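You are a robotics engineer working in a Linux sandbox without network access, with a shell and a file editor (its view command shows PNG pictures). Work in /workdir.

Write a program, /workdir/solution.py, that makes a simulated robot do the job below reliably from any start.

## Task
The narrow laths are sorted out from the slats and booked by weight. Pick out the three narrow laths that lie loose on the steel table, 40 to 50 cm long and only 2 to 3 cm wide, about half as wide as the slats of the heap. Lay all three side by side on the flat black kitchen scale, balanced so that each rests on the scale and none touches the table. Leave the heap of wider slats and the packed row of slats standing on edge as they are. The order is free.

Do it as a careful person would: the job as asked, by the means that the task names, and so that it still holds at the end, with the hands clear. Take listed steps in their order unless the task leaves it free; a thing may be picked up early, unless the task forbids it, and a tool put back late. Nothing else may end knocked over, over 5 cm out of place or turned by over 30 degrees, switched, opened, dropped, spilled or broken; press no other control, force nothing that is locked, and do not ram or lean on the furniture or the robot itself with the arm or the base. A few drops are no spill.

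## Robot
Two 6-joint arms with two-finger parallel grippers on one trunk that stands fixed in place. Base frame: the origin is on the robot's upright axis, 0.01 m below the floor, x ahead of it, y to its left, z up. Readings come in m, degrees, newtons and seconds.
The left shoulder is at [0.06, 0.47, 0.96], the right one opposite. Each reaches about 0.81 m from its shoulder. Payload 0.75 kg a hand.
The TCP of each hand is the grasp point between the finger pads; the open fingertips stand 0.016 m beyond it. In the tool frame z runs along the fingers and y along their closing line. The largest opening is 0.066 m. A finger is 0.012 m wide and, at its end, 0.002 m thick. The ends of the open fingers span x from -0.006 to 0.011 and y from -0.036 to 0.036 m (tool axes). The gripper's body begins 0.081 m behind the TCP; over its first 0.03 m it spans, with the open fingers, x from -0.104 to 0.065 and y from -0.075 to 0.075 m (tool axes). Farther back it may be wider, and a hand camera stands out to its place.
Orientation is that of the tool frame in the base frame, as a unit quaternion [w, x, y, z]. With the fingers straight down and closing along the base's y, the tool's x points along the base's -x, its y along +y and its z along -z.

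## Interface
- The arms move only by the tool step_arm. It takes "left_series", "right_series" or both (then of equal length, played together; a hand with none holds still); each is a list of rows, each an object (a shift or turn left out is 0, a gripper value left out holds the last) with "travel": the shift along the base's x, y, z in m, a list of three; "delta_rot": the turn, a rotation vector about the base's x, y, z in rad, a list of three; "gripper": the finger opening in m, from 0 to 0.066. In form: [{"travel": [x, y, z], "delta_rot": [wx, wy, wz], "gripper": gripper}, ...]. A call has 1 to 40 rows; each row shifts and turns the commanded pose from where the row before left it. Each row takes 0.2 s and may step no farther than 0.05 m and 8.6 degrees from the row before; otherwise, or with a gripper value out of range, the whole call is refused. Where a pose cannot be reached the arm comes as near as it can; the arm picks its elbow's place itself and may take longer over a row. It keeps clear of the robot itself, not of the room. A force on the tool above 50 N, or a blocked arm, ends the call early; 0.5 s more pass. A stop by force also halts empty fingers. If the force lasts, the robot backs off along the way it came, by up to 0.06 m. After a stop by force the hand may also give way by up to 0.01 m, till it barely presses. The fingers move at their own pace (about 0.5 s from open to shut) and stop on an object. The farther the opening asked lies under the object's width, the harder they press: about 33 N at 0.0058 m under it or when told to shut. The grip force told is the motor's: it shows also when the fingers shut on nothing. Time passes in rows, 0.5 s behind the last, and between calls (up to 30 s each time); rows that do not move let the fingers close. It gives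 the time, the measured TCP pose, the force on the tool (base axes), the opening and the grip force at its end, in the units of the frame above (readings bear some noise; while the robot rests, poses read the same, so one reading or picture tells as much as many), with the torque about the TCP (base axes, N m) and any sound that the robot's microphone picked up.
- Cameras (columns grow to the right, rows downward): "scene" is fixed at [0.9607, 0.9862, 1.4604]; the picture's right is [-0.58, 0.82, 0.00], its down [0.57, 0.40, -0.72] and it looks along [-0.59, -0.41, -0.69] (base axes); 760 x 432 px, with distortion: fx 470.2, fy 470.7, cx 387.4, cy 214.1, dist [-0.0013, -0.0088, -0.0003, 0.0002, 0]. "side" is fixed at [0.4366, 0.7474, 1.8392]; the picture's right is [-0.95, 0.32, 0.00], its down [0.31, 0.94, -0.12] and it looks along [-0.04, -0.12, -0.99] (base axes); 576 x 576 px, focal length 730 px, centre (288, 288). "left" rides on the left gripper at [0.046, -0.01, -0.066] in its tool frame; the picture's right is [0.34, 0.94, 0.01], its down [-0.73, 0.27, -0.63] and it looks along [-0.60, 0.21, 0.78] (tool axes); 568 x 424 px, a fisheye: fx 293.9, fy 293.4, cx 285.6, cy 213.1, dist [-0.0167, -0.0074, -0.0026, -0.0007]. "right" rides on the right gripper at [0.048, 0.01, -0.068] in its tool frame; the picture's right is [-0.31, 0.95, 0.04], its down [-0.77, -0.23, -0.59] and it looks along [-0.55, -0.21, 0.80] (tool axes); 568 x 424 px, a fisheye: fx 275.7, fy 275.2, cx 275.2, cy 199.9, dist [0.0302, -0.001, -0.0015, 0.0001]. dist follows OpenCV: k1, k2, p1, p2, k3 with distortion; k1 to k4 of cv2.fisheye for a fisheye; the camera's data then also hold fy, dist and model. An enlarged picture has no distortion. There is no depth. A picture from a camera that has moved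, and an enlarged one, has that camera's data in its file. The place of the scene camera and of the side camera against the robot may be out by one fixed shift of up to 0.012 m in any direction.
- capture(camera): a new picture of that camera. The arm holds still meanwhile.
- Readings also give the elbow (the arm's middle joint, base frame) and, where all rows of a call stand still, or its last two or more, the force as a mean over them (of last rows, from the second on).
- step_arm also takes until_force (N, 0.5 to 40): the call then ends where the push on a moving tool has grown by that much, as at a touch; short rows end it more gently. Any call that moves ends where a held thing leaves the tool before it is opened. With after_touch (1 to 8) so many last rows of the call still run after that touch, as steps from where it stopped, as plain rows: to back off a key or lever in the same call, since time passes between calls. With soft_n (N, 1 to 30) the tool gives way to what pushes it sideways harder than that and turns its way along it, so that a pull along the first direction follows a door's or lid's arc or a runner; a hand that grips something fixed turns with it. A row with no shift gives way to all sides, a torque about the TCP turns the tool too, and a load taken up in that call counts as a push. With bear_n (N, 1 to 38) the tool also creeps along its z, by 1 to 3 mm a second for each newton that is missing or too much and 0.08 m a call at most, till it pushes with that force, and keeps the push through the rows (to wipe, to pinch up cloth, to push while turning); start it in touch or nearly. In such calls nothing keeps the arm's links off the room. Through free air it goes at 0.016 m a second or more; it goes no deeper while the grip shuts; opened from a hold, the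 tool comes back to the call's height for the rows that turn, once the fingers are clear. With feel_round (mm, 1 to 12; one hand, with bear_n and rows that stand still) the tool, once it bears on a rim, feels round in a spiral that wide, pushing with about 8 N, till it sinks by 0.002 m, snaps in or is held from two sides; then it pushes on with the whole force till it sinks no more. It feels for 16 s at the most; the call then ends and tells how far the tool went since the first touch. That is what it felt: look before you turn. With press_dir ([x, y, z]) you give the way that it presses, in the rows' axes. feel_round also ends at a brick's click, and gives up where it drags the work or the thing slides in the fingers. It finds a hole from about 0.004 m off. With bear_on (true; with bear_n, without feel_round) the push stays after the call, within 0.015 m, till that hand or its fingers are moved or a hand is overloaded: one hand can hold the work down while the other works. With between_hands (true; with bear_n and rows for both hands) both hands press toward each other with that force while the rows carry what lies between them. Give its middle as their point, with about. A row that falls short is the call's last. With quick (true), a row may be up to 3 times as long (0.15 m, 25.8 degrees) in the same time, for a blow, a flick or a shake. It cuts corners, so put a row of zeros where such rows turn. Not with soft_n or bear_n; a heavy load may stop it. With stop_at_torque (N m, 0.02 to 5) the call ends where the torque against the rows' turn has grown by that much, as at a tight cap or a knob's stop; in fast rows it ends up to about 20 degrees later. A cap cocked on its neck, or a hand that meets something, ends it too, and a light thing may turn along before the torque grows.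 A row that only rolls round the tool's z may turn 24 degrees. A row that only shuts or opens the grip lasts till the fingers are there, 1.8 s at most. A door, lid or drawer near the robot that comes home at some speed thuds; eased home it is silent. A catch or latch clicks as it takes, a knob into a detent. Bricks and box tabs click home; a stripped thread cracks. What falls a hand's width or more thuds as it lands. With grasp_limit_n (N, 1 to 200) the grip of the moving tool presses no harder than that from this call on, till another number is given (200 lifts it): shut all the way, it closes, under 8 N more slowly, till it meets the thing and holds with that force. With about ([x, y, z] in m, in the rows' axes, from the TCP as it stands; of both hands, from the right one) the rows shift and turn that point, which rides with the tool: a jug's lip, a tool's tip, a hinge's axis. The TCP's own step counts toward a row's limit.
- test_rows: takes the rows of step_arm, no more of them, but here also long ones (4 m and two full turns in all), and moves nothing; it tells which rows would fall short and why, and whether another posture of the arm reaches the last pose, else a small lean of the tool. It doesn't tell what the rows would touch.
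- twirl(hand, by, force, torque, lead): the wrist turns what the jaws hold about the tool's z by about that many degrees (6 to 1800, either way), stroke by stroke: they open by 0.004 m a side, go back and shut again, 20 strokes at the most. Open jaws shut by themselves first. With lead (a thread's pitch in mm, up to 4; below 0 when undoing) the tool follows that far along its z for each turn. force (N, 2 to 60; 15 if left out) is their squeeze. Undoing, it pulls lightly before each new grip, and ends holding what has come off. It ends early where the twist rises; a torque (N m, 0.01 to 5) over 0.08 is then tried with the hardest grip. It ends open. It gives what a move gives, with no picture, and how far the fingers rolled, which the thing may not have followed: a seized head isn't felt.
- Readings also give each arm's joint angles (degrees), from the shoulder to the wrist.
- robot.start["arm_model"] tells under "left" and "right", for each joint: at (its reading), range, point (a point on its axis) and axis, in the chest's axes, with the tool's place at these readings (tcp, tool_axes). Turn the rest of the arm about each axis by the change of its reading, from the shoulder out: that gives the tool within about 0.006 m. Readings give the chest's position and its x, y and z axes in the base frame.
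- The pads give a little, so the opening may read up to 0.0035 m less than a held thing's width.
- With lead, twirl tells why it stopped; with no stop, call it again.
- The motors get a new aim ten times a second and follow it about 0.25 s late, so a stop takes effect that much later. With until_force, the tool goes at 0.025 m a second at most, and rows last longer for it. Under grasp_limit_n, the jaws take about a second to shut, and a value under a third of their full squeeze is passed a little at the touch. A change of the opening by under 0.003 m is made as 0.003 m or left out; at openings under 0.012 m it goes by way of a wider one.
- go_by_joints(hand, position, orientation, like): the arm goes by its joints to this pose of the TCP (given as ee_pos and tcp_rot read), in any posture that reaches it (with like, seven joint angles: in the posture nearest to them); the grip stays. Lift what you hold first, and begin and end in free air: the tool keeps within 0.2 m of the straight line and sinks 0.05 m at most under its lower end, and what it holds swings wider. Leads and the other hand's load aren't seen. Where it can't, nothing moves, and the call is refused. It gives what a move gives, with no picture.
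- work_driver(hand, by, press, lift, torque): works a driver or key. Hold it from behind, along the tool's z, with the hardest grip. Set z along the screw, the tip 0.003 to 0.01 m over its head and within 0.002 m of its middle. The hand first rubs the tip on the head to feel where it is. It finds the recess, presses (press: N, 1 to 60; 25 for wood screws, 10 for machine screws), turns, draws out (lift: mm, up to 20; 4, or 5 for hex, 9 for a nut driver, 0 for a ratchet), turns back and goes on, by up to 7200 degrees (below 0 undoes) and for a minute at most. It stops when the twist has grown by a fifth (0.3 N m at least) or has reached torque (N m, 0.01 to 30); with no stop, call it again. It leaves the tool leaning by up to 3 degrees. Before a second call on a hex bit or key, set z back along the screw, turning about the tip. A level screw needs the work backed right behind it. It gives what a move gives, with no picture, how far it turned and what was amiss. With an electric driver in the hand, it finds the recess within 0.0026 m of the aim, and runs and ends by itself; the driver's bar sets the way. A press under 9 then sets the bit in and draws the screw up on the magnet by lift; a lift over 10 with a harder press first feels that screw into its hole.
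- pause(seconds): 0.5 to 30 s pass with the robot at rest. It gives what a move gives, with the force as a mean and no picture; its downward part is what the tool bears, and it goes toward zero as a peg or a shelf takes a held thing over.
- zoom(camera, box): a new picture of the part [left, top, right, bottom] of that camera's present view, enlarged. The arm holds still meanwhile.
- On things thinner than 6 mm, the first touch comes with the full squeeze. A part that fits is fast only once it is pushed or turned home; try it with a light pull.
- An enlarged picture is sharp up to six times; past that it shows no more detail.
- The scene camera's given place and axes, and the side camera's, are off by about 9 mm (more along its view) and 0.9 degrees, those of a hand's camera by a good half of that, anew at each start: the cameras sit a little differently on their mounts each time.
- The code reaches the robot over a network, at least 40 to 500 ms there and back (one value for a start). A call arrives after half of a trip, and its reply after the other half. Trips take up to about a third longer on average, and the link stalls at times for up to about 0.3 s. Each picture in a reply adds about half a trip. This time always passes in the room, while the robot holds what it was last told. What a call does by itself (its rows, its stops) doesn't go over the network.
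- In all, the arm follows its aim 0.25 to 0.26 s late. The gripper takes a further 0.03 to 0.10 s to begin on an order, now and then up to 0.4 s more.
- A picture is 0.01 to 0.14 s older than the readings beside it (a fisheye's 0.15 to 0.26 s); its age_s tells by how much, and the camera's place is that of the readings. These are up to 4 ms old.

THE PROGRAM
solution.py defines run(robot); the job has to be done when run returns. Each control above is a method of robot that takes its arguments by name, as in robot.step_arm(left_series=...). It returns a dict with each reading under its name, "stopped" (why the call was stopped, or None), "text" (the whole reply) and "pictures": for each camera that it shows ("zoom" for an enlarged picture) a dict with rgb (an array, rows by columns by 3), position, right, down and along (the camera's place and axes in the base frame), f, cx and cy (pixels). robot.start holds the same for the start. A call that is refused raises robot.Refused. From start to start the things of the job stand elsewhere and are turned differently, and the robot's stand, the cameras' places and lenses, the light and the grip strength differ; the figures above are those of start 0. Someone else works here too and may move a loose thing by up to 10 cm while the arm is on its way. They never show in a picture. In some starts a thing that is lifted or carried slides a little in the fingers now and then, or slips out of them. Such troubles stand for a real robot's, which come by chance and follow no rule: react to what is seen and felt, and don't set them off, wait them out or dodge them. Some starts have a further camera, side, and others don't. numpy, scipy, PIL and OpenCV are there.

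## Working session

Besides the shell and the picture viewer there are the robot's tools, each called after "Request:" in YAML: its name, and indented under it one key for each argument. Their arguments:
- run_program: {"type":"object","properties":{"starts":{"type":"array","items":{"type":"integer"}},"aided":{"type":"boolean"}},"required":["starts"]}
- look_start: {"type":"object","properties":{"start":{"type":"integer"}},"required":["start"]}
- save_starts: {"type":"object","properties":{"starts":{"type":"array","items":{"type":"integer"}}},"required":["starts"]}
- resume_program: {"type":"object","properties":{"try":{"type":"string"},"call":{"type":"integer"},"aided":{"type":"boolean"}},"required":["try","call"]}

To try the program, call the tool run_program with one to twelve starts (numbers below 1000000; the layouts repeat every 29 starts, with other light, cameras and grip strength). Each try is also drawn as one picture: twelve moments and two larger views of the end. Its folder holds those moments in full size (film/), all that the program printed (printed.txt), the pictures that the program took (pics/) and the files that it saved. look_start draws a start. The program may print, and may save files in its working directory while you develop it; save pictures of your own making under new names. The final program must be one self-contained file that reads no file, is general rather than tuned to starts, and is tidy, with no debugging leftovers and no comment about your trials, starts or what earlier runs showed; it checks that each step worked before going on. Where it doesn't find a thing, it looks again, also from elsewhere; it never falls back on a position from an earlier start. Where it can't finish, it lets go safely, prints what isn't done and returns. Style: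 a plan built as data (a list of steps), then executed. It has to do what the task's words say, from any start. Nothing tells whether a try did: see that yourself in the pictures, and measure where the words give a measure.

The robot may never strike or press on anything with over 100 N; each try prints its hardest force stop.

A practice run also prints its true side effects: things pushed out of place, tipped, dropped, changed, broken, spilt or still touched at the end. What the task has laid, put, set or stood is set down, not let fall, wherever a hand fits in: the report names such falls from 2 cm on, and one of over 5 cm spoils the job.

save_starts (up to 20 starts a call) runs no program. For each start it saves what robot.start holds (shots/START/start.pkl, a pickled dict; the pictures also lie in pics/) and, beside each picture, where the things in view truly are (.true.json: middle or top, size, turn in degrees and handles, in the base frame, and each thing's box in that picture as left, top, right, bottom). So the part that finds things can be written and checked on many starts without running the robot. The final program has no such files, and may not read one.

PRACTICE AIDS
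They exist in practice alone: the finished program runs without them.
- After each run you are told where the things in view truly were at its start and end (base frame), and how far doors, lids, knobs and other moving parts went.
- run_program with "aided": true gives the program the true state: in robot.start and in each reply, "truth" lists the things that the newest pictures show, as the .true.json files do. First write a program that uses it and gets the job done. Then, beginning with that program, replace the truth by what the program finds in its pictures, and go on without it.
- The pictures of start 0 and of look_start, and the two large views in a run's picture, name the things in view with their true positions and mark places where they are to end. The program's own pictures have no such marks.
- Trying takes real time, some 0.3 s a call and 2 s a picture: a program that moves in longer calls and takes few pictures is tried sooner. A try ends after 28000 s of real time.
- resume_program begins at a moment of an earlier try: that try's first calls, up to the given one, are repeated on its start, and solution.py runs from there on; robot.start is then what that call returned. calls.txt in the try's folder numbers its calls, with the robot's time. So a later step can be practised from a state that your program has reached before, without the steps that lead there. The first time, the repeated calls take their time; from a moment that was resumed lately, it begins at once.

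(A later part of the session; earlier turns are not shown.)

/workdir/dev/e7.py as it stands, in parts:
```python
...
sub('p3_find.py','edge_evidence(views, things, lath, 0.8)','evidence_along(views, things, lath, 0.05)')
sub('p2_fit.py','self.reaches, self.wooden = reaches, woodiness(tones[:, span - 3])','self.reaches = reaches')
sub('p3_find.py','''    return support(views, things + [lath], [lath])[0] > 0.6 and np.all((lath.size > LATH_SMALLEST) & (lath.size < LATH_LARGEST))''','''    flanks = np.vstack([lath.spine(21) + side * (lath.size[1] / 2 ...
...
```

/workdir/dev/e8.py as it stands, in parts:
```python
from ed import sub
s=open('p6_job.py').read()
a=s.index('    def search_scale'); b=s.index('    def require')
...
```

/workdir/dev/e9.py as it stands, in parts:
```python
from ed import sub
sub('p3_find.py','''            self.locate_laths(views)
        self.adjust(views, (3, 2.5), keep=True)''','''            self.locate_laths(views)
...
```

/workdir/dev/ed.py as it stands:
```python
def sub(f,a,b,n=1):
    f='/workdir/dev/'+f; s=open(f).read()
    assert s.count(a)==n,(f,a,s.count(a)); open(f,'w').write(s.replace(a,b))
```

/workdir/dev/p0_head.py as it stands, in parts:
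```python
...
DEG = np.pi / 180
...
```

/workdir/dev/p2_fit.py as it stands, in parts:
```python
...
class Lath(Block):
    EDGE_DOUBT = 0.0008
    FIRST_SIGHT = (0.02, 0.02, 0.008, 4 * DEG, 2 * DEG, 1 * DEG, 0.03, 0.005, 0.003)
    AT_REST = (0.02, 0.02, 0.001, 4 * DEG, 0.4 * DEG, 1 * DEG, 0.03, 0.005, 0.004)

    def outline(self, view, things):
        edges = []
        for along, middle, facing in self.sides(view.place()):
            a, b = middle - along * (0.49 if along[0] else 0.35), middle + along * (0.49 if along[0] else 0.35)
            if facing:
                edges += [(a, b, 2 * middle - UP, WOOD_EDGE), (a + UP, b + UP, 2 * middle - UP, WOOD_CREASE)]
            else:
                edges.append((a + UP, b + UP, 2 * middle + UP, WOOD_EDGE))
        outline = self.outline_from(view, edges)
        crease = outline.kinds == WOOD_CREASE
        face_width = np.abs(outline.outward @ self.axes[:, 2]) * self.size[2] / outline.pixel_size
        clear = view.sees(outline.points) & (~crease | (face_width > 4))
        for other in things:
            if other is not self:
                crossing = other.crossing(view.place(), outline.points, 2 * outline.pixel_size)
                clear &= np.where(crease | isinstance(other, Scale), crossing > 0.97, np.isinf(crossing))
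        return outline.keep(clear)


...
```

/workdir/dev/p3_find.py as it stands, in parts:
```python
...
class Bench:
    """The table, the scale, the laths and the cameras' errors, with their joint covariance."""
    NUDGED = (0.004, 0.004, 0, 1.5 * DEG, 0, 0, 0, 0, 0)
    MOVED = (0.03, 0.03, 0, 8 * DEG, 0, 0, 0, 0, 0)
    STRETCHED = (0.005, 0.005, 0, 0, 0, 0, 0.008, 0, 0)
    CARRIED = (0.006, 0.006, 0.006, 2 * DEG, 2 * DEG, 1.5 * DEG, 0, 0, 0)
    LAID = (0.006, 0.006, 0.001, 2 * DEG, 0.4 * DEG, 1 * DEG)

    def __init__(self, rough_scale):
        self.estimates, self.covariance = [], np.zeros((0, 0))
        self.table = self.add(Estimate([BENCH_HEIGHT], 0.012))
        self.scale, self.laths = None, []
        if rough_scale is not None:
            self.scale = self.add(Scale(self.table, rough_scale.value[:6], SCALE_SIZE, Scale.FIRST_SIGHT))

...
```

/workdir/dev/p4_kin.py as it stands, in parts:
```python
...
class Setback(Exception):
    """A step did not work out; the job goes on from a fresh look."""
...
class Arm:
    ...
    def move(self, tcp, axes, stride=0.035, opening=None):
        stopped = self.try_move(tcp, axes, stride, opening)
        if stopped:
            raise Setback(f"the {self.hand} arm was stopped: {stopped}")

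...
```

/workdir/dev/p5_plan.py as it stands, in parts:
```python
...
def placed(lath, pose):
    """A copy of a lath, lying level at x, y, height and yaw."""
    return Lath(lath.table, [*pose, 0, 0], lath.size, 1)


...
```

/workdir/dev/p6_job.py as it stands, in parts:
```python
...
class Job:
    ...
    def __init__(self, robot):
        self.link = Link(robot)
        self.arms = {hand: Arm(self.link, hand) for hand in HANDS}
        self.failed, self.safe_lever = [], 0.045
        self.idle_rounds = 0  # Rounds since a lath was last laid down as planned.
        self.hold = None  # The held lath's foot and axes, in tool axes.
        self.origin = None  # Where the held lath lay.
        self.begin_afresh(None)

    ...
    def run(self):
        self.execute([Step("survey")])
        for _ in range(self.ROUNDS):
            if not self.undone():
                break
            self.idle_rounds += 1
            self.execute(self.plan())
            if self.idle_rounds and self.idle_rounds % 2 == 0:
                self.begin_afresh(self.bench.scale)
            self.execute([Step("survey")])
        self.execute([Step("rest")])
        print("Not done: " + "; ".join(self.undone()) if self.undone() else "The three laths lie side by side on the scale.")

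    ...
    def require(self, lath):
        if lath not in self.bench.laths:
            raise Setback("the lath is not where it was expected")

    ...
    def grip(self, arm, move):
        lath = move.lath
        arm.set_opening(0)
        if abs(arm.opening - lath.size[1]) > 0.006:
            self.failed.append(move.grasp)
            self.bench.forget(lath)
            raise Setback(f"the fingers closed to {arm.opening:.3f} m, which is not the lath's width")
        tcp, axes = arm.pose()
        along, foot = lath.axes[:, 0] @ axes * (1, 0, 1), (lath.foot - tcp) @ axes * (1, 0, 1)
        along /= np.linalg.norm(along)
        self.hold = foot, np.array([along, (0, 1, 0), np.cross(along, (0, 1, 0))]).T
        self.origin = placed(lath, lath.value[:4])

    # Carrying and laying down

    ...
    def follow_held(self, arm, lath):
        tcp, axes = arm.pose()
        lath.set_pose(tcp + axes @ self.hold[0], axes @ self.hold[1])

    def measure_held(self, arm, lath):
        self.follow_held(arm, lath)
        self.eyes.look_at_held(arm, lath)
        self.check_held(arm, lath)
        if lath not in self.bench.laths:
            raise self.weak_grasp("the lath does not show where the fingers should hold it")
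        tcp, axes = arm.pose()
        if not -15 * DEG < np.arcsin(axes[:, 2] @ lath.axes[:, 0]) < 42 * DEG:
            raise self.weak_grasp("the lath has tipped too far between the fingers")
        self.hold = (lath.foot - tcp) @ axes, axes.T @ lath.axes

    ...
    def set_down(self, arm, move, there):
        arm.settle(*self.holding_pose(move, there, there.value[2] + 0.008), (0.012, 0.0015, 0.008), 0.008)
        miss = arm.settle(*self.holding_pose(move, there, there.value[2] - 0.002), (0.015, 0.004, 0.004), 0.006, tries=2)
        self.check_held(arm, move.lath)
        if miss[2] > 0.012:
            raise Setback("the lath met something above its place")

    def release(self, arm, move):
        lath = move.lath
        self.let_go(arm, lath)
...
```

```bash
cd /workdir/dev && cat p4_kin.py p5_plan.py; cat debug.py x_drop.py build.py
```

```text
# ---------------------------------------------------------------- the arms

class Setback(Exception):
    """A step did not work out; the job goes on from a fresh look."""


class Link:
    """The robot and its latest readings."""

    def __init__(self, robot):
        self.robot, self.reading = robot, robot.start

    def step(self, hand, rows):
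        """Play the rows; gives the reason if they were cut short."""
        for first in range(0, len(rows), 40):
            try:
                self.reading = self.robot.step_arm(**{hand + "_series": rows[first:first + 40]})
            except self.robot.Refused as refusal:
                return str(refusal)
            if self.reading["stopped"]:
                return self.reading["stopped"]
        return None


class Arm:
    """One arm. Its poses are true poses: the readings, corrected by what its camera has shown."""
    FRICTION_LAG = np.array([0.2, 1.15, 0.35, 0, 0, 0]) * DEG

    def __init__(self, link, hand):
        start = link.reading
        model = start["arm_model"][hand]
        self.link, self.hand, self.shoulder = link, hand, SHOULDER[hand]
        self.joints = [i for i, axis in enumerate(model["axis"]) if np.any(axis)]
        self.home = np.radians(model["at"])[self.joints]
        self.points = np.array(model["point"])[self.joints] + start["chest position"]
        self.hinges = np.array(model["axis"])[self.joints]
        self.home_tcp, self.home_axes = tool_pose(start, hand)
        self.mount, self.lag = Estimate(np.zeros(3), 0.005), np.zeros(6)
        self.forget_errors()

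    def forget_errors(self):
        self.offsets = Estimate(np.zeros(6), np.array([1.5, 1.0, 1.2, 3.0, 2.0, 3.0]) * DEG)
        self.seen_error = np.zeros(6)

    @property
    def opening(self):
        return self.link.reading[self.hand + "_width"]

    def angles(self, reading):
        return np.radians(reading[self.hand + "_joint angles"])[self.joints]

    def forward(self, angles):
        """The TCP, the tool's axes and the Jacobian (shift, then turn)."""
        rotation, shift, points, hinges = np.eye(3), np.zeros(3), [], []
        for point, hinge, own in zip(self.points, self.hinges, turn(self.hinges * (angles - self.home)[:, None])):
            points.append(rotation @ point + shift)
            hinges.append(rotation @ hinge)
            rotation = rotation @ own
            shift = points[-1] - rotation @ point
        tcp = rotation @ self.home_tcp + shift
        return tcp, rotation @ self.home_axes, np.hstack([np.cross(hinges, tcp - points), hinges]).T

    def inverse(self, tcp, axes, angles):
        """The joint readings at which the tool truly has this pose."""
        for _ in range(12):
            here, facing, jacobian = self.forward(angles)
            here, facing = self.corrected(here, facing, jacobian)
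            miss = np.concatenate([tcp - here, rotvec_of(axes @ facing.T)])
            if np.abs(miss).max() < 2e-5:
                break
            step = np.linalg.solve(jacobian.T @ jacobian + 1e-4 * np.eye(6), jacobian.T @ miss)
            angles = angles + step * min(1, 0.3 / np.abs(step).max())
        return angles

    def corrected(self, tcp, axes, jacobian):
        error = jacobian @ self.offsets.value + self.seen_error
        return tcp + error[:3], turn(error[3:]) @ axes

    def pose(self):
        reading = self.link.reading
        return self.corrected(*tool_pose(reading, self.hand), self.forward(self.angles(reading))[2])

    def reach(self, tcp, axes):
        return np.linalg.norm(tcp - HAND_LENGTH * axes[..., 2] - self.shoulder, axis=-1)

    def within_reach(self, tcp, axes, limit):
        """The TCP, drawn level toward the shoulder as far as needed."""
        out = tcp - HAND_LENGTH * axes[:, 2] - self.shoulder
        allowed = np.sqrt(max(limit ** 2 - out[2] ** 2, 0.01)) / np.linalg.norm(out[:2])
        return tcp - max(0, 1 - allowed) * out * (1, 1, 0)

    def rows_to(self, tcp, axes, stride):
        """Rows along a straight line. A joint that turns back is first sent across its friction."""
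        start, facing = self.pose()
        twist = rotvec_of(axes @ facing.T)
        count = int(max(np.linalg.norm(tcp - start), 0.35 * np.linalg.norm(twist)) / stride) + 1
        angles, rows = self.inverse(start, facing, self.angles(self.link.reading)), []
        last = self.forward(angles + self.lag)
        for part in np.arange(1, count + 1) / count:
            ahead = self.inverse(start + part * (tcp - start), turn(part * twist) @ facing, angles)
            lag = np.where(np.abs(ahead - angles) > 0.1 * DEG, np.sign(ahead - angles) * self.FRICTION_LAG, self.lag)
            for aim in ([angles] if np.abs(lag - self.lag).max() > DEG else []) + [ahead]:
                now = self.forward(aim + lag)
                travel, delta_rot = now[0] - last[0], rotvec_of(now[1] @ last[1].T)
                pieces = int(max(np.linalg.norm(travel) / 0.048, np.linalg.norm(delta_rot) / (8 * DEG))) + 1
                rows += [{"travel": (travel / pieces).tolist(), "delta_rot": (delta_rot / pieces).tolist()}] * pieces
                last = now
            angles, self.lag = ahead, lag
        return rows, angles

    def try_move(self, tcp, axes, stride=0.035, opening=None):
        """Move the tool; gives the reason if it was stopped."""
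        rows, aim = self.rows_to(self.within_reach(tcp, axes, FULL_REACH + 0.012), axes, stride)
        if opening is not None:
            rows[0] = {**rows[0], "gripper": float(opening)}
        stopped = self.link.step(self.hand, rows + [{}])
        trailing = self.lag + aim - self.inverse(*self.pose(), self.angles(self.link.reading))
        self.lag = np.zeros(6) if stopped else np.clip(trailing, -1.2 * self.FRICTION_LAG, 1.2 * self.FRICTION_LAG)
        return stopped

    def move(self, tcp, axes, stride=0.035, opening=None):
        stopped = self.try_move(tcp, axes, stride, opening)
        if stopped:
            raise Setback(f"the {self.hand} arm was stopped: {stopped}")

    def glide(self, tcp, axes):
        """Move level in short legs, so that the height is put right on the way."""
        start, facing = self.pose()
        shift, twist = (tcp - start) * (1, 1, 0), rotvec_of(axes @ facing.T)
        legs = int(max(np.linalg.norm(shift), 0.25 * np.linalg.norm(twist)) / 0.04) + 1
        for part in np.arange(1, legs + 1) / legs:
            self.move(tcp - (1 - part) * shift, turn(part * twist) @ facing, 0.018)

    def settle(self, tcp, axes, tolerance, stride=0.015, tries=3):
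        """Move till the miss along, across and above the fingers' line is within tolerance,
        or something holds the hand up; gives that miss."""
        for _ in range(tries):
            self.move(tcp, axes, stride)
            across = axes[:, 1] * (1, 1, 0) / np.linalg.norm(axes[:2, 1])
            miss = np.array([np.cross(across, UP), across, UP]) @ (self.pose()[0] - tcp)
            if np.all(np.abs(miss) < tolerance) or miss[2] > 0.014:
                break
        return miss

    def set_opening(self, opening):
        self.link.step(self.hand, [{"gripper": float(np.clip(opening, 0, WIDE_OPEN))}, {}])


# ---------------------------------------------------------------- planning

Grasp = namedtuple("Grasp", "hand back pitch roll")  # `back` counts from the lath's middle toward the robot.
Move = namedtuple("Move", "lath grasp spot")  # `spot` is in the scale's frame.
Step = namedtuple("Step", "action move", defaults=[None])
MOVE_ACTIONS = ("hover", "straddle", "grip", "lift", "carry", "lower", "release")


def placed(lath, pose):
    """A copy of a lath, lying level at x, y, height and yaw."""
    return Lath(lath.table, [*pose, 0, 0], lath.size, 1)


def side_room(lath, points, others):
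    """The free width beside points of a lath's spine, up to the things that stand higher than its underside."""
    near = [other.distance(points) for other in others if other.value[2] + other.size[2] > lath.value[2] + 0.008]
    return np.min([np.ones(points.shape[:-1]), *near], axis=0) - lath.size[1] / 2


def highest_on_way(lath, goal, others):
    """The greatest height over the table of anything that a lath passes over on its way."""
    spines = np.linspace(lath.spine(21), goal.spine(21), 20)
    tops = [other.value[2] + other.size[2] + abs(np.sin(other.value[4])) * other.size[0] / 2
            for other in others if other.distance(spines).min() < lath.size[1] / 2]
    return max([0.0, *tops])


def way_between(start, goal, ground):
    """The places that a lath passes: it is first drawn back as far as its far end needs to clear the slats."""
    def drawn_back(lath, back):
        return placed(lath, lath.value[:4] - back * np.append(attitude(lath.yaw)[:, 0], 0))

    def cost(back):
        tips = np.linspace(drawn_back(start, back).spine(2)[1], drawn_back(goal, back).spine(2)[1], 30)
        return max(0.05 - ground.room(tips).min(), 0) + 0.3 * back

    back = min((0, 0.015, 0.03, 0.045, 0.06), key=cost)
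    if back == 0 or np.abs(start.spine(2) - goal.spine(2))[:, :2].max() < 0.02:
        return [goal]
    return [drawn_back(start, back), drawn_back(goal, back), goal]


def lies_under(lath, other):
    spine = other.spine()
    over = lath.distance(spine) < 0
    return over.any() and np.mean((spine[over] - lath.foot) @ lath.axes[:, 2]) > lath.size[2] / 2


def well_laid(lath, scale):
    """Level on the scale, along it, balanced with some margin and off its button."""
    along, across, height, yaw = scale.spot_of(lath)
    return (abs(along) < scale.size[0] / 2 - 0.035 and abs(across) < scale.size[1] / 2 - 0.005
            and abs(height - scale.size[2]) < 0.007 and abs(lath.value[4]) < 2 * DEG and abs(yaw) < 6 * DEG
            and lath.distance(scale.at(scale.BUTTON)) > scale.BUTTON_RADIUS - 0.003)


class Planner:
    """Chooses lanes on the scale and, for each lath, the arm and grasp that take it there.
    Where no single grasp does that well, the lath is first laid down within easier reach."""
    HAND, BACK, PITCH, ROLL = (grid.ravel() for grid in np.meshgrid(
        (0, 1), np.arange(-0.06, 0.231, 0.01), np.arange(0, 36, 5) * DEG, np.arange(-10, 11, 2.5) * DEG))
    AXES = tool_axes(0, PITCH, ROLL)
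    EXTRA_MOVE_COST = 3.0

    def __init__(self, bench, ground, hands, failed, safe_lever):
        """`failed` lists grasps that did not work; held farther than `safe_lever` from its middle, a lath may droop."""
        self.scale, self.laths, self.ground = bench.scale, bench.laths, ground
        self.allowed = np.isin(self.HAND, [HANDS.index(hand) for hand in hands])
        self.leverage = (self.BACK / 0.075) ** 2 + (np.maximum(np.abs(self.BACK) - safe_lever, 0) / 0.015) ** 2
        self.dislike = (self.BACK / 0.095) ** 2 + (self.PITCH / (25 * DEG)) ** 2 + (self.ROLL / (6 * DEG)) ** 2
        for grasp in failed:
            self.dislike += 2 * (self.HAND == HANDS.index(grasp.hand)) * (np.abs(self.BACK - grasp.back) < 0.015)

    def strain(self, lath, others):
        """For every grasp, how awkward it is on a lath that lies so; inf where it can't be had."""
        level = attitude(lath.yaw)
        tips, axes = lath.foot - self.BACK[:, None] * lath.axes[:, 0], level @ self.AXES
        shoulders = np.array([SHOULDER[hand] for hand in HANDS])[self.HAND]
        out = tips + 0.04 * UP - (HAND_LENGTH + TIP_NEAR[2]) * axes[..., 2] - shoulders
        reach = np.linalg.norm(out, axis=1)
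        rise = np.arcsin(out[:, 2] / reach) - np.arccos(np.minimum(reach / (UPPER_ARM + FOREARM), 1))
        forearm = np.cos(rise)[:, None] * out * (1, 1, 0) / np.linalg.norm(out[:, :2], axis=1, keepdims=True)
        bend = np.arccos(np.minimum(np.sum((forearm + np.sin(rise)[:, None] * UP) * axes[..., 2], axis=1), 1))
        shortfalls = [(reach - EASY_REACH) / 0.015, (22 * DEG - bend) / (5 * DEG),
                      (0.014 - np.maximum(side_room(lath, tips, others), 0)) / 0.003,
                      (0.045 - np.linalg.norm(tips - self.scale.at(Scale.BUTTON), axis=1)) / 0.006]
        shortfalls.append((0.022 - np.min([self.ground.room(tips + axes @ corner) for corner in RAIL_CORNERS], axis=0)) / 0.008)
        possible = self.allowed & (reach < FULL_REACH) & (self.BACK < lath.size[0] / 2 - 0.025)
        return np.where(possible, np.sum(np.maximum(shortfalls, 0) ** 2, axis=0), np.inf)

    def best_move(self, lath, start, goal):
        """The cost and the move between two stations, each a spot with its strains."""
        (start_spot, start_strain), (spot, strain) = start, goal
        stays_on_table = max(spot[2], start_spot[2]) < 0.005
        cost = start_strain + strain + self.dislike + (0 if stays_on_table else self.leverage)
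        best = np.argmin(cost)
        return cost[best], Move(lath, Grasp(HANDS[self.HAND[best]], self.BACK[best], self.PITCH[best], self.ROLL[best]), spot)

    def crowding(self, lath, others):
        """How badly a lath fits where it lies; inf where it would touch something or tip."""
        spine, half = lath.spine(41), lath.size[1] / 2
        beside, slats = side_room(lath, spine, others).min(), self.ground.room(spine).min() - half
        if lath.value[2] > 0.005:
            button = lath.distance(self.scale.at(Scale.BUTTON)) - Scale.BUTTON_RADIUS
            fits = beside > 0.005 and button > 0.009 and self.scale.distance(lath.foot) < -0.011 and slats > -0.005
            shortfalls = [(LATH_GAP - beside) / 0.003, (0.07 - slats) / 0.012]
        else:
            fits = beside > 0.014 and slats > 0.005 and self.ground.inside(lath.foot) > 0.06
            shortfalls = [(0.03 - beside) / 0.012, (0.025 - slats) / 0.012, (0.09 - self.ground.inside(lath.foot)) / 0.02]
        return np.sum(np.maximum(shortfalls, 0) ** 2) if fits else np.inf

    def stations(self, lath, spots, others):
        """Those of the (cost, spot) pairs where the lath fits, each as the spot with its strains."""
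        found = []
        for cost, spot in spots:
            there = placed(lath, self.scale.pose_of(spot))
            cost += self.crowding(there, others)
            if np.isfinite(cost):
                found.append((spot, cost + self.strain(there, others)))
        return found

    def lane_spots(self, lane):
        return [((along / 0.035) ** 2 + (aside / 0.003) ** 2 + (yaw / 1.0) ** 2, np.array([along, lane + aside, self.scale.size[2], yaw * DEG]))
                for along in np.arange(-0.06, 0.001, 0.01) for aside in (-0.004, 0, 0.004) for yaw in (-1.5, 0, 1.5)]

    def table_spots(self, lath):
        along, across, height, yaw = self.scale.spot_of(lath)
        span = 0.06 if height < 0.005 else 0.24
        return [(abs(aside) / 0.1 + abs(twist) / 20, np.array([along - back, across + aside, 0, yaw + twist * DEG]))
                for back in np.arange(0, 0.121, 0.02) for aside in np.arange(-span, span + 0.001, 0.015) for twist in (-14, -7, 0, 7, 14)]

    def route(self, lath, lane, lanes, others):
        """The cost and the one or two moves that take a lath to its lane."""
        def cheapest(start, goals):
            return min((self.best_move(lath, start, goal) for goal in goals), key=lambda option: option[0], default=(np.inf, None))

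        start = self.scale.spot_of(lath), self.strain(lath, others)
        goals = sorted(self.stations(lath, self.lane_spots(lane), others), key=lambda goal: goal[1].min())[:25]
        cost, move = cheapest(start, goals)
        options = [(cost, [move])]
        if cost > 2 * self.EXTRA_MOVE_COST:
            halts = self.table_spots(lath) + [spot for other in lanes for spot in self.lane_spots(other)[4::9]]
            for halt in self.stations(lath, halts, others):
                cost, move = self.best_move(lath, start, halt)
                if cost < min(option[0] for option in options):
                    more, onward = cheapest(halt, goals)
                    options.append((cost + more + self.EXTRA_MOVE_COST, [move, onward]))
                    if halt[0][2] < 0.005 < start[0][2]:
                        options.append((cost + 1000, [move]))
        return min(options, key=lambda option: option[0])

    def lanes(self):
        """Each lath's place across the scale: in their present order, packed beside the button."""
        button = (self.scale.at(Scale.BUTTON) - self.scale.foot) @ attitude(self.scale.heading)[:, 1]
        way, lanes = -np.sign(button), {}
        edge = button + way * Scale.BUTTON_RADIUS
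        for lath in sorted(self.laths, key=lambda lath: way * self.scale.spot_of(lath)[1]):
            lanes[lath] = edge + way * (LATH_GAP + lath.size[1] / 2)
            edge = lanes[lath] + way * lath.size[1] / 2
        return lanes

    def moves(self):
        lanes, moves = self.lanes(), []
        lying = {lath: lath for lath in self.laths}
        waiting = [lath for lath in self.laths if not (
            well_laid(lath, self.scale) and np.all(np.abs(self.scale.spot_of(lath)[[1, 3]] - (lanes[lath], 0)) < (0.008, 2.5 * DEG)))]
        while waiting:
            def others(lath):
                return [self.scale] + [lying[other] for other in lying if other is not lath]

            def hindrance(lath):
                goal = placed(lath, self.scale.pose_of((0, lanes[lath], 0, 0)))
                return any(lies_under(lath, other) for other in others(lath)[1:]), highest_on_way(lath, goal, others(lath)[1:])

            for lath in sorted(waiting, key=hindrance):
                cost, route = self.route(lath, lanes[lath], lanes.values(), others(lath))
                if np.isfinite(cost):
                    break
            else:
                break
            moves += route
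            lying[lath] = placed(lath, self.scale.pose_of(route[-1].spot))
            waiting.remove(lath)
        return moves


# ---- development wrapper
import pickle, time, traceback
np.set_printoptions(precision=4, suppress=True, linewidth=250)
REPLAY = False
PLANS = []
class Recorder:
    def __init__(s, robot):
        s.robot, s.Refused, s.log = robot, robot.Refused, []
        s.start = dict(robot.start); s.truth = {}
        if NO_SIDE(robot.start): s.start['pictures'] = {k: v for k, v in s.start['pictures'].items() if k != 'side'}; print('NO SIDE')
        s.note('start', {}, s.start)
    def note(s, name, kw, r):
        r2 = dict(r)
        if r.get('truth'):
            r2['truth'] = [t for t in r['truth'] if t['name'] in ('narrow lath', 'kitchen scale')]
            for t in r2['truth']: s.truth[tuple(t['size'])] = t
        r2['pictures'] = {k: {**v, 'rgb': cv2.imencode('.png', np.asarray(v['rgb']))[1]} for k, v in r.get('pictures', {}).items()} if not REPLAY else {}
        s.log.append((name, kw, r2))
    def __getattr__(s, name):
        def call(**kw):
            r = getattr(s.robot, name)(**kw); s.note(name, kw, r)
            if r.get('stopped'): print('   STOPPED', r['stopped'], '|', r['text'][-300:].replace('\n', ' '))
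            if name == 'step_arm':
                h = list(kw)[0].split('_')[0]; s.fmax = max(getattr(s.__dict__, 'get')('fmax', 0), np.linalg.norm(r[h + '_force']))
                if 'sound' in r and r['sound']: print('   SOUND', r['sound'])
            return r
        return call
def true_spots(rec):
    T = list(rec.truth.values()); sc = [t for t in T if t['name'] == 'kitchen scale']
    if not sc: return None, []
    sc = sc[0]; yaw = half_turn((sc['yaw'] + 90) * DEG); o = np.array([*sc['centre'][:2], sc['foot_top_z'][0]])
    return sc, [(t, np.array([*((np.array(t['centre']) - o - t['size'][2] / 2 * UP) @ attitude(yaw)), half_turn(t['yaw'] * DEG - yaw)])) for t in T if t['name'] == 'narrow lath']
def fmt(sp): return '(%4.0f %4.0f %3.0f %5.1f)' % (*(np.array(sp[:3]) * 1000), sp[3] / DEG)
def lname(size): return 'C' if size[0] > 0.46 else 'A' if size[1] < 0.025 else 'B'
def wrap(name):
    f = getattr(Job, name)
    def g(self, *a):
        rec = self.link.robot; rec.fmax = 0; t0 = time.process_time()
        try: f(self, *a)
        finally:
            b = self.bench; sc, T = true_spots(rec)
            line = '%-8s #%3d t%5.0f cpu%.1f F%2.0f' % (name, len(rec.log) - 1, self.link.reading['time_s'], time.process_time() - t0, rec.fmax)
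            if a:
                tcp, ax = a[0].pose(); line += ' %s r%.3f z%3.0f w%4.1f' % (a[0].hand[0], a[0].reach(tcp, ax), (tcp[2] - b.table.value[0]) * 1000, a[0].opening * 1000)
            if sc: line += ' tab%+.0f' % ((b.table.value[0] - sc['foot_top_z'][0]) * 1000)
            for l in ([a[1].lath] if a else b.laths):
                line += ('' if a else '\n    ') + ' %s %s p%4.1f r%4.1f %s' % (lname(l.size), fmt(b.scale.spot_of(l)), l.value[4] / DEG, l.value[5] / DEG, (l.size * 1000).round(1))
                for t, sp in T:
                    if lname(t['size']) == lname(l.size): line += ' TRUE %s tilt %s' % (fmt(sp), t['tilt'])
            print(line)
    setattr(Job, name, g)
for n in MOVE_ACTIONS + ('survey', 'recover'): wrap(n)
_moves = Planner.moves
def moves(self):
    M = _moves(self)
    if REPLAY and PLANS:
        for m in M: print('  NOW  %s %s d%.2f p%2d r%3d %s' % (lname(m.lath.size), m.grasp.hand, m.grasp.back, round(m.grasp.pitch / DEG), round(m.grasp.roll / DEG), fmt(m.spot)))
        M = [Move(min(self.laths, key=lambda l: np.linalg.norm(l.foot - f)), Grasp(*g), sp) for f, g, sp in PLANS.pop(0)]
    else: PLANS.append([(m.lath.foot, tuple(m.grasp), m.spot) for m in M])
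    for m in M: print('  PLAN %s %s d%.2f p%2d r%3d %s' % (lname(m.lath.size), m.grasp.hand, m.grasp.back, round(m.grasp.pitch / DEG), round(m.grasp.roll / DEG), fmt(m.spot)))
    return M
Planner.moves = moves
_conf = Bench.confirmed
def confirmed(self, views, thing):
    ok = _conf(self, views, thing)
    if not ok: print('   GONE', lname(thing.size), [(round(float(a), 2), n) for a, n in (support([v], self.things, [thing]) for v in views)])
    return ok
Bench.confirmed = confirmed
_follow = Bench.follow_scale
def follow(self, views):
    old = self.scale.value.copy(); _follow(self, views)
    if np.any(old != self.scale.value): print('   SCALE MOVED', fmt(self.scale.value - old))
Bench.follow_scale = follow
_slide = find_slide
def find_slide(views, things, lath):
    s = _slide(views, things, lath)
    if s: print('   SLID', lname(lath.size), round(s, 3))
    return s
_run = run
def run(robot):
    import io, contextlib
    rec = None; out = io.StringIO()
    try:
        with contextlib.redirect_stdout(out):
            rec = Recorder(robot)
            _run(rec)
    except Exception: out.write(traceback.format_exc())
    finally:
        txt = out.getvalue()
        if REPLAY: print(txt)
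        else:
            open('trace.txt', 'w').write(txt); pickle.dump((rec.log, PLANS), open('rec.pkl', 'wb'))
            print('\n'.join(l[:150] for l in txt.split('\n') if l.startswith(('Setback', 'Not ', 'The ', 'NO SIDE')) or 'Error' in l))

# ---- fault injection: drop during carry
_glide = Arm.glide; _amove = Arm.move; _carry = Job.carry
FAULT = {'left': 3, 'count': None, 'rng': None}
def carry(self, arm, move):
    if FAULT['rng'] is None: FAULT['rng'] = np.random.default_rng(int(self.link.robot.start['pictures']['scene']['f'] * 100))
    n = int(np.linalg.norm((self.goal(move).foot - move.lath.foot)[:2]) / 0.04) + 1
    FAULT['count'] = int(FAULT['rng'].integers(1, n + 1)) if FAULT['left'] > 0 and move.spot[2] > 0.005 and FAULT['rng'].random() < 0.7 else None
    try: _carry(self, arm, move)
    finally: FAULT['count'] = None
def amove(self, *a, **k):
    _amove(self, *a, **k)
    if FAULT['count'] is not None:
        FAULT['count'] -= 1
        if FAULT['count'] == 0:
            FAULT['count'] = None; FAULT['left'] -= 1
            self.set_opening(self.opening + 0.006); self.set_opening(0)
            raise Setback('INJECTED drop')
Job.carry = carry; Arm.move = amove
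import glob,sys
src=''.join(open(f).read() for f in sorted(glob.glob('/workdir/dev/p[0-9]_*.py')))
mode=sys.argv[1] if len(sys.argv)>1 else 'debug'
if mode!='final':
    src+='\nNO_SIDE = '+{'debug':'lambda st: False','noside':'lambda st: True','mix':"lambda st: int(st['pictures']['scene']['f']*10)%2==0"}[mode]+'\n'+open('/workdir/dev/debug.py').read()
    for f in sys.argv[2:]: src+=open(f).read()
open('/workdir/solution.py','w').write(src); compile(src,'s','exec'); print(len(src.split('\n')),'lines')
```

```bash
cd /workdir/dev && cat tr.sh; ls /workdir; bash tr.sh 011_start70 | cut -c1-190 | head -120
```

```text
#!/bin/bash
sed -E 's/\[ *[0-9]{3}\.[^]]*\]//; s/ cpu[0-9.]+//; s/ t +[0-9]+ / /; s/  +/ /g' /workdir/runs/$1/trace.txt
dev
pics
runs
shots
solution.py
start0
survey # 19 F24 tab+2
 A ( 2 161 1 9.1) p-0.0 r 1.0 TRUE ( 1 161 1 9.0) tilt 0
 B ( -15 -129 -1 -5.0) p-0.2 r-1.6 TRUE ( -14 -128 1 -5.0) tilt 0
 C ( -44 -189 0 -2.3) p 0.0 r-2.2 TRUE ( -43 -188 1 -2.0) tilt 0
 PLAN A left d0.04 p35 r -2 ( -10 64 18 0.0)
 PLAN B right d0.04 p35 r 2 ( -20 25 18 0.0)
 PLAN C right d0.01 p25 r 0 ( -50 -17 18 0.0)
hover # 25 F23 l r0.518 z 95 w66.0 tab+2 A ( 2 161 1 9.1) p-0.1 r 0.9 TRUE ( 1 161 1 9.0) tilt 0
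straddle # 33 F27 l r0.508 z 20 w45.8 tab+3 A ( 2 161 1 9.1) p-0.1 r 0.9 TRUE ( 1 161 1 9.0) tilt 0
grip # 34 F17 l r0.509 z 20 w21.6 tab+3 A ( 2 161 1 9.1) p-0.1 r 0.9 TRUE ( 1 165 1 8.0) tilt 1
lift # 40 F10 l r0.512 z 54 w21.3 tab+4 A ( 2 159 35 8.0) p-0.1 r-2.3 TRUE ( 2 160 36 8.0) tilt 1
carry # 49 F27 l r0.562 z 59 w21.3 tab+3 A ( -10 61 39 -0.4) p 0.0 r-2.2 TRUE ( -9 61 40 0.0) tilt 2
lower # 51 F11 l r0.558 z 37 w21.3 tab+3 A ( -10 61 39 -0.4) p 0.0 r-2.2 TRUE ( -8 65 20 1.0) tilt 2
release # 59 F10 l r0.570 z121 w66.0 tab+3 A ( -8 65 18 0.2) p-0.0 r-0.4 TRUE ( -8 65 19 1.0) tilt 0
hover # 67 F27 r r0.462 z 96 w66.0 tab+3 B ( -15 -129 -1 -4.9) p-0.1 r-3.2 TRUE ( -14 -128 1 -5.0) tilt 0
straddle # 74 F 7 r r0.460 z 21 w47.1 tab+3 B ( -15 -129 -1 -4.9) p-0.1 r-3.4 TRUE ( -14 -128 1 -5.0) tilt 0
grip # 75 F 9 r r0.459 z 21 w27.6 tab+3 B ( -15 -129 -1 -4.9) p-0.1 r-3.4 TRUE ( -13 -132 1 -4.0) tilt 2
lift # 80 F10 r r0.464 z 57 w27.6 tab+3 B ( -13 -128 35 -4.3) p 0.2 r 1.4 TRUE ( -12 -128 37 -4.0) tilt 3
carry # 85 F19 r r0.488 z 60 w27.3 tab+3 B ( -13 -128 35 -4.3) p 0.2 r 1.4 TRUE ( -47 -48 20 -2.0) tilt 1
Setback at carry: INJECTED drop
Not put back: the lath met something above its place
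recover # 99 F33 r r0.468 z100 w66.0 tab+3 B ( -8 -126 -0 -5.0) p 0.0 r 0.0 TRUE ( -9 -131 1 -5.0) tilt 0
survey #117 F23 tab+2
 A ( -7 65 18 0.3) p-0.0 r-0.1 TRUE ( -8 65 19 1.0) tilt 0
 B ( -10 -132 -1 -4.9) p-0.1 r-2.5 TRUE ( -9 -131 1 -5.0) tilt 0
 C ( -43 -190 -0 -2.1) p-0.0 r-4.3 TRUE ( -43 -188 1 -2.0) tilt 0
 PLAN B right d0.04 p35 r 2 ( -20 25 18 0.0)
 PLAN C right d0.01 p25 r 0 ( -50 -17 18 0.0)
hover #123 F17 r r0.471 z 93 w66.0 tab+2 B ( -10 -132 -1 -4.9) p-0.1 r-2.8 TRUE ( -9 -131 1 -5.0) tilt 0
straddle #130 F20 r r0.463 z 21 w51.0 tab+2 B ( -10 -132 -1 -5.0) p-0.0 r-3.1 TRUE ( -9 -131 1 -5.0) tilt 0
grip #131 F26 r r0.461 z 20 w28.1 tab+2 B ( -10 -132 -1 -5.0) p-0.0 r-3.1 TRUE ( -7 -141 1 -1.0) tilt 0
lift #137 F13 r r0.465 z 59 w28.1 tab+2 B ( -9 -128 37 -1.1) p 0.6 r 0.1 TRUE ( -8 -127 39 -1.0) tilt 2
carry #140 F19 r r0.437 z 64 w 0.0 tab+2 B ( -9 -128 37 -1.1) p 0.6 r 0.1 TRUE ( -39 -104 3 0.0) tilt 90
Setback at carry: INJECTED drop
Not put back: the lath slipped out of the fingers
recover #144 F14 r r0.456 z147 w66.0 tab+2 B ( -39 -124 -0 -0.6) p 0.0 r 0.0 TRUE ( -39 -104 3 0.0) tilt 90
 GONE B [(0.56, 9), (0.64, 33), (0.52, 21), (0.57, 58), (0.4, 62), (0.52, 85)]
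survey #162 F22 tab+2
 A ( -7 65 19 0.2) p-0.0 r 0.1 TRUE ( -8 64 19 0.0) tilt 0
 C ( -43 -190 -1 -2.1) p-0.0 r-4.1 TRUE ( -43 -189 1 -2.0) tilt 0
 A ( -39 -105 -0 -0.1) p-0.1 r-1.2 TRUE ( -8 64 19 0.0) tilt 0
 PLAN A right d0.04 p35 r 2 ( -20 22 18 0.0)
 PLAN C right d0.01 p25 r 0 ( -50 -17 18 0.0)
hover #168 F16 r r0.460 z 92 w66.0 tab+2 A ( -39 -105 0 -0.2) p-0.0 r-1.8 TRUE ( -8 64 19 0.0) tilt 0
straddle #177 F23 r r0.451 z 28 w29.9 tab+2 A ( -39 -105 0 -0.2) p 0.0 r-2.1 TRUE ( -8 65 19 1.0) tilt 0
grip #178 F20 r r0.451 z 26 w21.8 tab+2 A ( -39 -105 0 -0.2) p 0.0 r-2.1 TRUE ( -8 65 19 1.0) tilt 0
lift #184 F10 r r0.455 z 62 w21.8 tab+2 A ( -42 -107 35 -0.4) p 0.2 r-1.5 TRUE ( -8 65 19 1.0) tilt 0
carry #190 F20 r r0.516 z 63 w21.6 tab+2 A ( -42 -107 35 -0.4) p 0.2 r-1.5 TRUE ( -8 65 19 1.0) tilt 0
Setback at carry: INJECTED drop
Not put back: the lath met something above its place
recover #204 F26 r r0.456 z109 w65.5 tab+2 A ( -35 -103 -0 -0.1) p 0.0 r 0.0 TRUE ( -7 64 19 0.0) tilt 0
survey #241 F25 tab-1
survey #276 F24 tab+1
survey #311 F24 tab-6
 C ( -50 -161 2 -2.7) p-0.1 r-2.6 TRUE ( -47 -187 1 -3.0) tilt 0
 A ( -38 -74 16 0.0) p-0.1 r-0.6 TRUE ( -7 64 19 0.0) tilt 0
 PLAN A right d0.01 p35 r 2 ( -30 22 18 0.0)
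 PLAN C right d0.01 p15 r 2 ( -60 -17 18 0.0)
hover #317 F19 r r0.493 z110 w65.5 tab-7 A ( -38 -74 16 -0.1) p-0.1 r-0.5 TRUE ( -7 64 19 0.0) tilt 0
straddle #325 F23 r r0.487 z 44 w44.5 tab-6 A ( -38 -74 16 -0.3) p-0.1 r-0.4 TRUE ( -8 64 19 0.0) tilt 0
grip #326 F20 r r0.487 z 44 w21.8 tab-6 A ( -38 -74 16 -0.3) p-0.1 r-0.4 TRUE ( -9 63 19 1.0) tilt 0
lift #332 F21 r r0.487 z 63 w21.8 tab-6 A ( -38 -75 32 0.5) p 0.1 r 3.5 TRUE ( -9 63 19 1.0) tilt 0
carry #341 F26 r r0.563 z 68 w21.8 tab-6 A ( -28 23 38 0.3) p-1.6 r 3.6 TRUE ( -9 63 19 1.0) tilt 0
lower #345 F24 r r0.566 z 64 w21.8 tab-6 A ( -28 23 38 0.3) p-1.6 r 3.6 TRUE ( -9 63 19 1.0) tilt 0
Setback at lower: the lath met something above its place
Not put back: the lath met something above its place
 STOPPED stopped in row 2 (right hand): the force on the tool passed its limit at 65 N (the readings are from after the stop); the commanded pose is now the measured one | chest position: [0
recover #359 F41 r r0.510 z136 w65.8 tab-6 A ( -32 -74 18 -0.4) p 0.0 r 0.0 TRUE ( -9 64 19 2.0) tilt 0
 SCALE MOVED ( -2 -15 0 11.8)
survey #374 F23 tab-4
 C ( -67 -127 1 -15.2) p-0.2 r-2.7 TRUE ( -62 -127 1 -15.0) tilt 0
 A ( -30 -49 21 -13.5) p 0.0 r 1.6 TRUE ( -9 64 19 2.0) tilt 0
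 A ( -11 64 19 1.2) p-0.2 r-0.5 TRUE ( -9 64 19 2.0) tilt 0
 PLAN A right d0.01 p25 r 0 ( -10 22 18 0.0)
 PLAN C right d0.02 p15 r 0 ( -20 -17 18 0.0)
hover #380 F21 r r0.530 z108 w65.8 tab-3 A ( -32 -48 20 -13.6) p-0.1 r 1.6 TRUE ( -9 64 19 2.0) tilt 0
straddle #388 F21 r r0.510 z 40 w45.8 tab-2 A ( -36 -46 21 -13.8) p-0.3 r 1.0 TRUE ( -9 64 19 2.0) tilt 0
grip #389 F 8 r r0.510 z 40 w21.6 tab-2 A ( -36 -46 21 -13.8) p-0.3 r 1.0 TRUE ( -8 64 19 1.0) tilt 0
lift #395 F12 r r0.513 z 56 w21.6 tab-2 A ( -33 -46 41 -13.8) p 0.2 r 3.5 TRUE ( -8 64 19 1.0) tilt 0
carry #403 F24 r r0.555 z 55 w21.6 tab-2 A ( -8 22 40 0.0) p-0.6 r-2.7 TRUE ( -8 64 19 1.0) tilt 0
lower #406 F18 r r0.548 z 41 w21.6 tab-2 A ( -8 22 40 0.0) p-0.6 r-2.7 TRUE ( -8 64 19 1.0) tilt 0
release #414 F12 r r0.563 z118 w65.8 tab-1 A ( -7 22 20 0.5) p-0.1 r 1.6 TRUE ( -9 64 19 2.0) tilt 0
hover #421 F21 r r0.478 z 97 w65.8 tab+0 C ( -66 -127 1 -15.3) p-0.5 r-2.9 TRUE ( -62 -127 1 -15.0) tilt 0
straddle #428 F 7 r r0.470 z 21 w41.6 tab+1 C ( -65 -127 1 -15.3) p-0.5 r-3.0 TRUE ( -62 -127 1 -15.0) tilt 0
grip #429 F14 r r0.469 z 21 w27.3 tab+1 C ( -65 -127 1 -15.3) p-0.5 r-3.0 TRUE ( -62 -129 1 -15.0) tilt 0
lift #434 F10 r r0.475 z 57 w27.3 tab+1 C ( -71 -128 34 -15.6) p 1.0 r-2.2 TRUE ( -65 -129 34 -15.0) tilt 1
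carry #445 F23 r r0.547 z 60 w27.3 tab+1 C ( -18 -18 38 0.1) p 0.2 r 2.6 TRUE ( -14 -18 35 1.0) tilt 2
lower #448 F23 r r0.547 z 42 w27.3 tab+1 C ( -18 -18 38 0.1) p 0.2 r 2.6 TRUE ( -13 -16 19 1.0) tilt 1
release #456 F 9 r r0.563 z119 w66.0 tab+1 C ( -17 -18 20 0.4) p-0.2 r-0.6 TRUE ( -14 -17 19 1.0) tilt 0
survey #471 F22 tab+2
 C ( -19 -18 19 0.4) p-0.3 r-4.8 TRUE ( -14 -17 19 1.0) tilt 0
 A ( -4 25 21 -1.2) p-0.1 r-0.5 TRUE ( -9 64 19 2.0) tilt 0
 A ( -11 64 20 1.1) p-0.5 r-0.0 TRUE ( -9 64 19 2.0) tilt 0
The three laths lie side by side on the scale.
```

```bash
cd /workdir/dev && mkdir -p bak4 && cp p*.py bak4/ && python - <<'E'
from ed import sub
sub('p6_job.py', '''        self.idle_rounds = 0  # Rounds since a lath was last laid down as planned.
''', '''        self.idle_rounds = 0  # Rounds since a lath was last laid down as planned.
        self.patience = 2  # After so many of them, the cameras' calibration is given up.
''')
sub('p6_job.py', '''self.idle_rounds % 2 == 0:''', '''self.idle_rounds % self.patience == 0:''')
sub('p6_job.py', '''        self.origin = placed(lath, lath.value[:4])
''', '''        self.origin = placed(lath, lath.value[:4])
        self.patience = 7
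''')
sub('p6_job.py', '''    def measure_held(self, arm, lath):
        self.follow_held(arm, lath)
''', '''    def measure_held(self, arm, lath):
        self.require(lath)
        self.follow_held(arm, lath)
''')
sub('p6_job.py', '''        if miss[2] > 0.012:
            raise Setback("the lath met something above its place")
''', '''        if miss[2] > 0.012:
            self.measure_held(arm, move.lath)
            if move.lath.value[2] > there.value[2] + 0.009:
                raise Setback("the lath met something above its place")
''')
sub('p2_fit.py', "AT_REST = (0.02, 0.02, 0.001, 4 * DEG, 0.4 * DEG, 1 * DEG,", "AT_REST = (0.02, 0.02, 0.001, 4 * DEG, 0.4 * DEG, 0.2 * DEG,")
sub('p3_find.py', "LAID = (0.006, 0.006, 0.001, 2 * DEG, 0.4 * DEG, 1 * DEG)", "LAID = (0.006, 0.006, 0.001, 2 * DEG, 0.4 * DEG, 0.2 * DEG)")
E
cat tsurvey.py | head -70; ls /workdir/runs | wc -l; du -sh /workdir/runs; df -h /workdir | tail -1; nproc
```

```text
from replay import *
import io,contextlib,copy,replay
from multiprocessing import Pool
def one(a):
    run,mode=a; cv2.setNumThreads(1); rb=Replay(run); out=[]
    if mode!='all':
        if mode=='noside' and 'side' not in rb.start['pictures']: return ''
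        rb.start['pictures'].pop('side',None)
    if mode=='hand':
        fv=Eyes.fixed_views
        def f(self):
            V=fv(self)
            if self.bench.scale is not None: V[0].usable[:]=0
            return V
        Eyes.fixed_views=f
    def stop(self):
        b=self.bench; sc,T=G['true_spots'](self.link.robot)
        if b.scale is None or sc is None: out.append('NOSCALE'); raise End()
        E=[]
        for l in b.laths:
            t,sp=min(T,key=lambda x:np.abs(x[1]-b.scale.spot_of(l))[1]); E.append([*((b.scale.spot_of(l)-sp)*(1e3,1e3,1e3,1/DEG)),*((l.size-t['size'])*1e3)])
        E=np.abs(E).max(0) if E else np.zeros(7); tab=(b.table.value[0]-sc['foot_top_z'][0])*1e3
        bad=len(b.laths)<3 or np.any(E>(8,5,4,1.5,15,3,4)) or abs(tab)>8 or np.cos(b.scale.yaw)<0
        out.append(('BAD ' if bad else '')+'n%d t%+.0f %s e%.2f'%(len(b.laths),tab,' '.join('%.0f'%e for e in E),self.ground.edge)); raise End()
    Job.plan=stop
    with contextlib.redirect_stdout(io.StringIO()) as o:
        try: G['run'](rb)
        except End: pass
    return out[0] if out else 'BAD '+('ERR '+o.getvalue().strip().split('\n')[-1][:60] if 'Error' in o.getvalue() else 'more views')
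if __name__=='__main__':
    runs=sorted(os.path.basename(r) for g in sys.argv[1:] for r in glob.glob('/workdir/runs/'+g))
    with Pool(2,maxtasksperchild=1) as p: R=p.map(one,[(r,m) for r in runs for m in ('all','noside','hand')],1)
    for i,r in enumerate(runs):
        if os.environ.get('ALL') or any('BAD' in x for x in R[3*i:3*i+3]): print(r,' | '.join(R[3*i:3*i+3]))
    print(len(runs),'runs')
47
3.2G	/workdir/runs
/dev/vda        252G  4.9G   77G   6% /
2
```

```bash
cd /workdir/dev && python build.py debug && ALL=1 OMP_NUM_THREADS=1 timeout 560 python tsurvey.py '010*' '011*'
```

```text
1778 lines
010_start50 n3 t+3 1 1 1 1 3 1 1 e-0.20 | n3 t+1 3 2 1 1 5 1 1 e-0.20 | BAD n3 t-1 45 1 1 1 88 1 1 e-0.21
010_start59 n3 t-2 2 2 1 1 1 1 1 e-0.20 | n3 t-3 2 4 1 1 8 1 1 e-0.20 | n3 t-3 2 3 1 1 8 1 1 e-0.20
010_start60 n3 t+4 1 1 1 0 5 1 1 e-0.19 | n3 t+2 1 1 1 0 9 1 1 e-0.19 | n3 t-0 2 2 1 0 5 1 1 e-0.19
010_start61 n3 t-2 2 1 1 1 3 1 1 e-0.20 | n3 t-3 6 1 1 1 7 1 2 e-0.20 | BAD n3 t-3 8 3 0 1 21 1 1 e-0.20
010_start62 n3 t+0 1 2 1 0 2 1 1 e-0.21 | n3 t+0 4 2 1 0 4 1 2 e-0.21 | n3 t-2 4 2 1 0 7 0 2 e-0.21
010_start63 n3 t-5 2 2 1 1 2 2 1 e-0.20 | n3 t-3 3 1 1 1 5 2 1 e-0.20 | BAD n3 t+1 22 7 1 2 45 1 2 e-0.20
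010_start64 n3 t+1 1 1 1 1 2 1 1 e-0.20 | n3 t+1 2 3 1 1 1 1 1 e-0.20 | n3 t+4 5 2 1 1 6 1 2 e-0.20
010_start65 n3 t+3 1 1 1 0 5 1 1 e-0.19 | n3 t+2 2 1 1 0 4 1 1 e-0.19 | n3 t-1 2 3 0 0 2 1 1 e-0.20
010_start66 n3 t+3 1 1 0 0 3 1 1 e-0.20 | n3 t+3 1 1 0 0 4 2 1 e-0.20 | n3 t+3 3 3 1 0 9 1 1 e-0.21
010_start67 n3 t+1 1 0 0 0 5 1 1 e-0.19 | n3 t+1 1 1 1 0 3 1 1 e-0.19 | BAD n3 t+4 43 10 1 1 100 1 1 e-0.19
010_start68 BAD n3 t-9 2 3 1 1 3 1 1 e-0.20 | BAD n3 t-8 11 4 1 0 28 0 1 e-0.20 | BAD n2 t-6 11 3 1 0 46 1 3 e-0.20
011_start69 n3 t-3 2 2 1 0 1 2 1 e-0.19 |  | BAD n2 t+6 27 16 1 3 13 0 2 e-0.19
011_start70 n3 t+2 1 1 2 0 8 2 1 e-0.19 | n3 t+2 4 1 2 0 13 1 1 e-0.19 | BAD n3 t+0 24 6 1 1 49 1 2 e-0.20
011_start71 n3 t-2 3 2 1 1 5 2 1 e-0.20 |  | n3 t-1 2 4 1 1 4 0 1 e-0.20
011_start72 n3 t+0 1 2 0 0 2 1 1 e-0.19 |  | n3 t-0 2 2 0 0 5 0 1 e-0.20
011_start74 n3 t-5 3 1 1 1 5 1 1 e-0.21 |  | n3 t-5 3 2 1 1 9 1 2 e-0.21
011_start75 n3 t-3 1 2 1 1 3 1 1 e-0.20 | n3 t-4 1 3 1 0 5 1 1 e-0.20 | n3 t-2 3 2 1 1 8 0 1 e-0.20
17 runs
numpy/_core/fromnumeric.py:3860: RuntimeWarning: Mean of empty slice.
  return _methods._mean(a, axis=axis, dtype=dtype,
numpy/_core/_methods.py:136: RuntimeWarning: invalid value encountered in divide
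  ret = um.true_divide(
```

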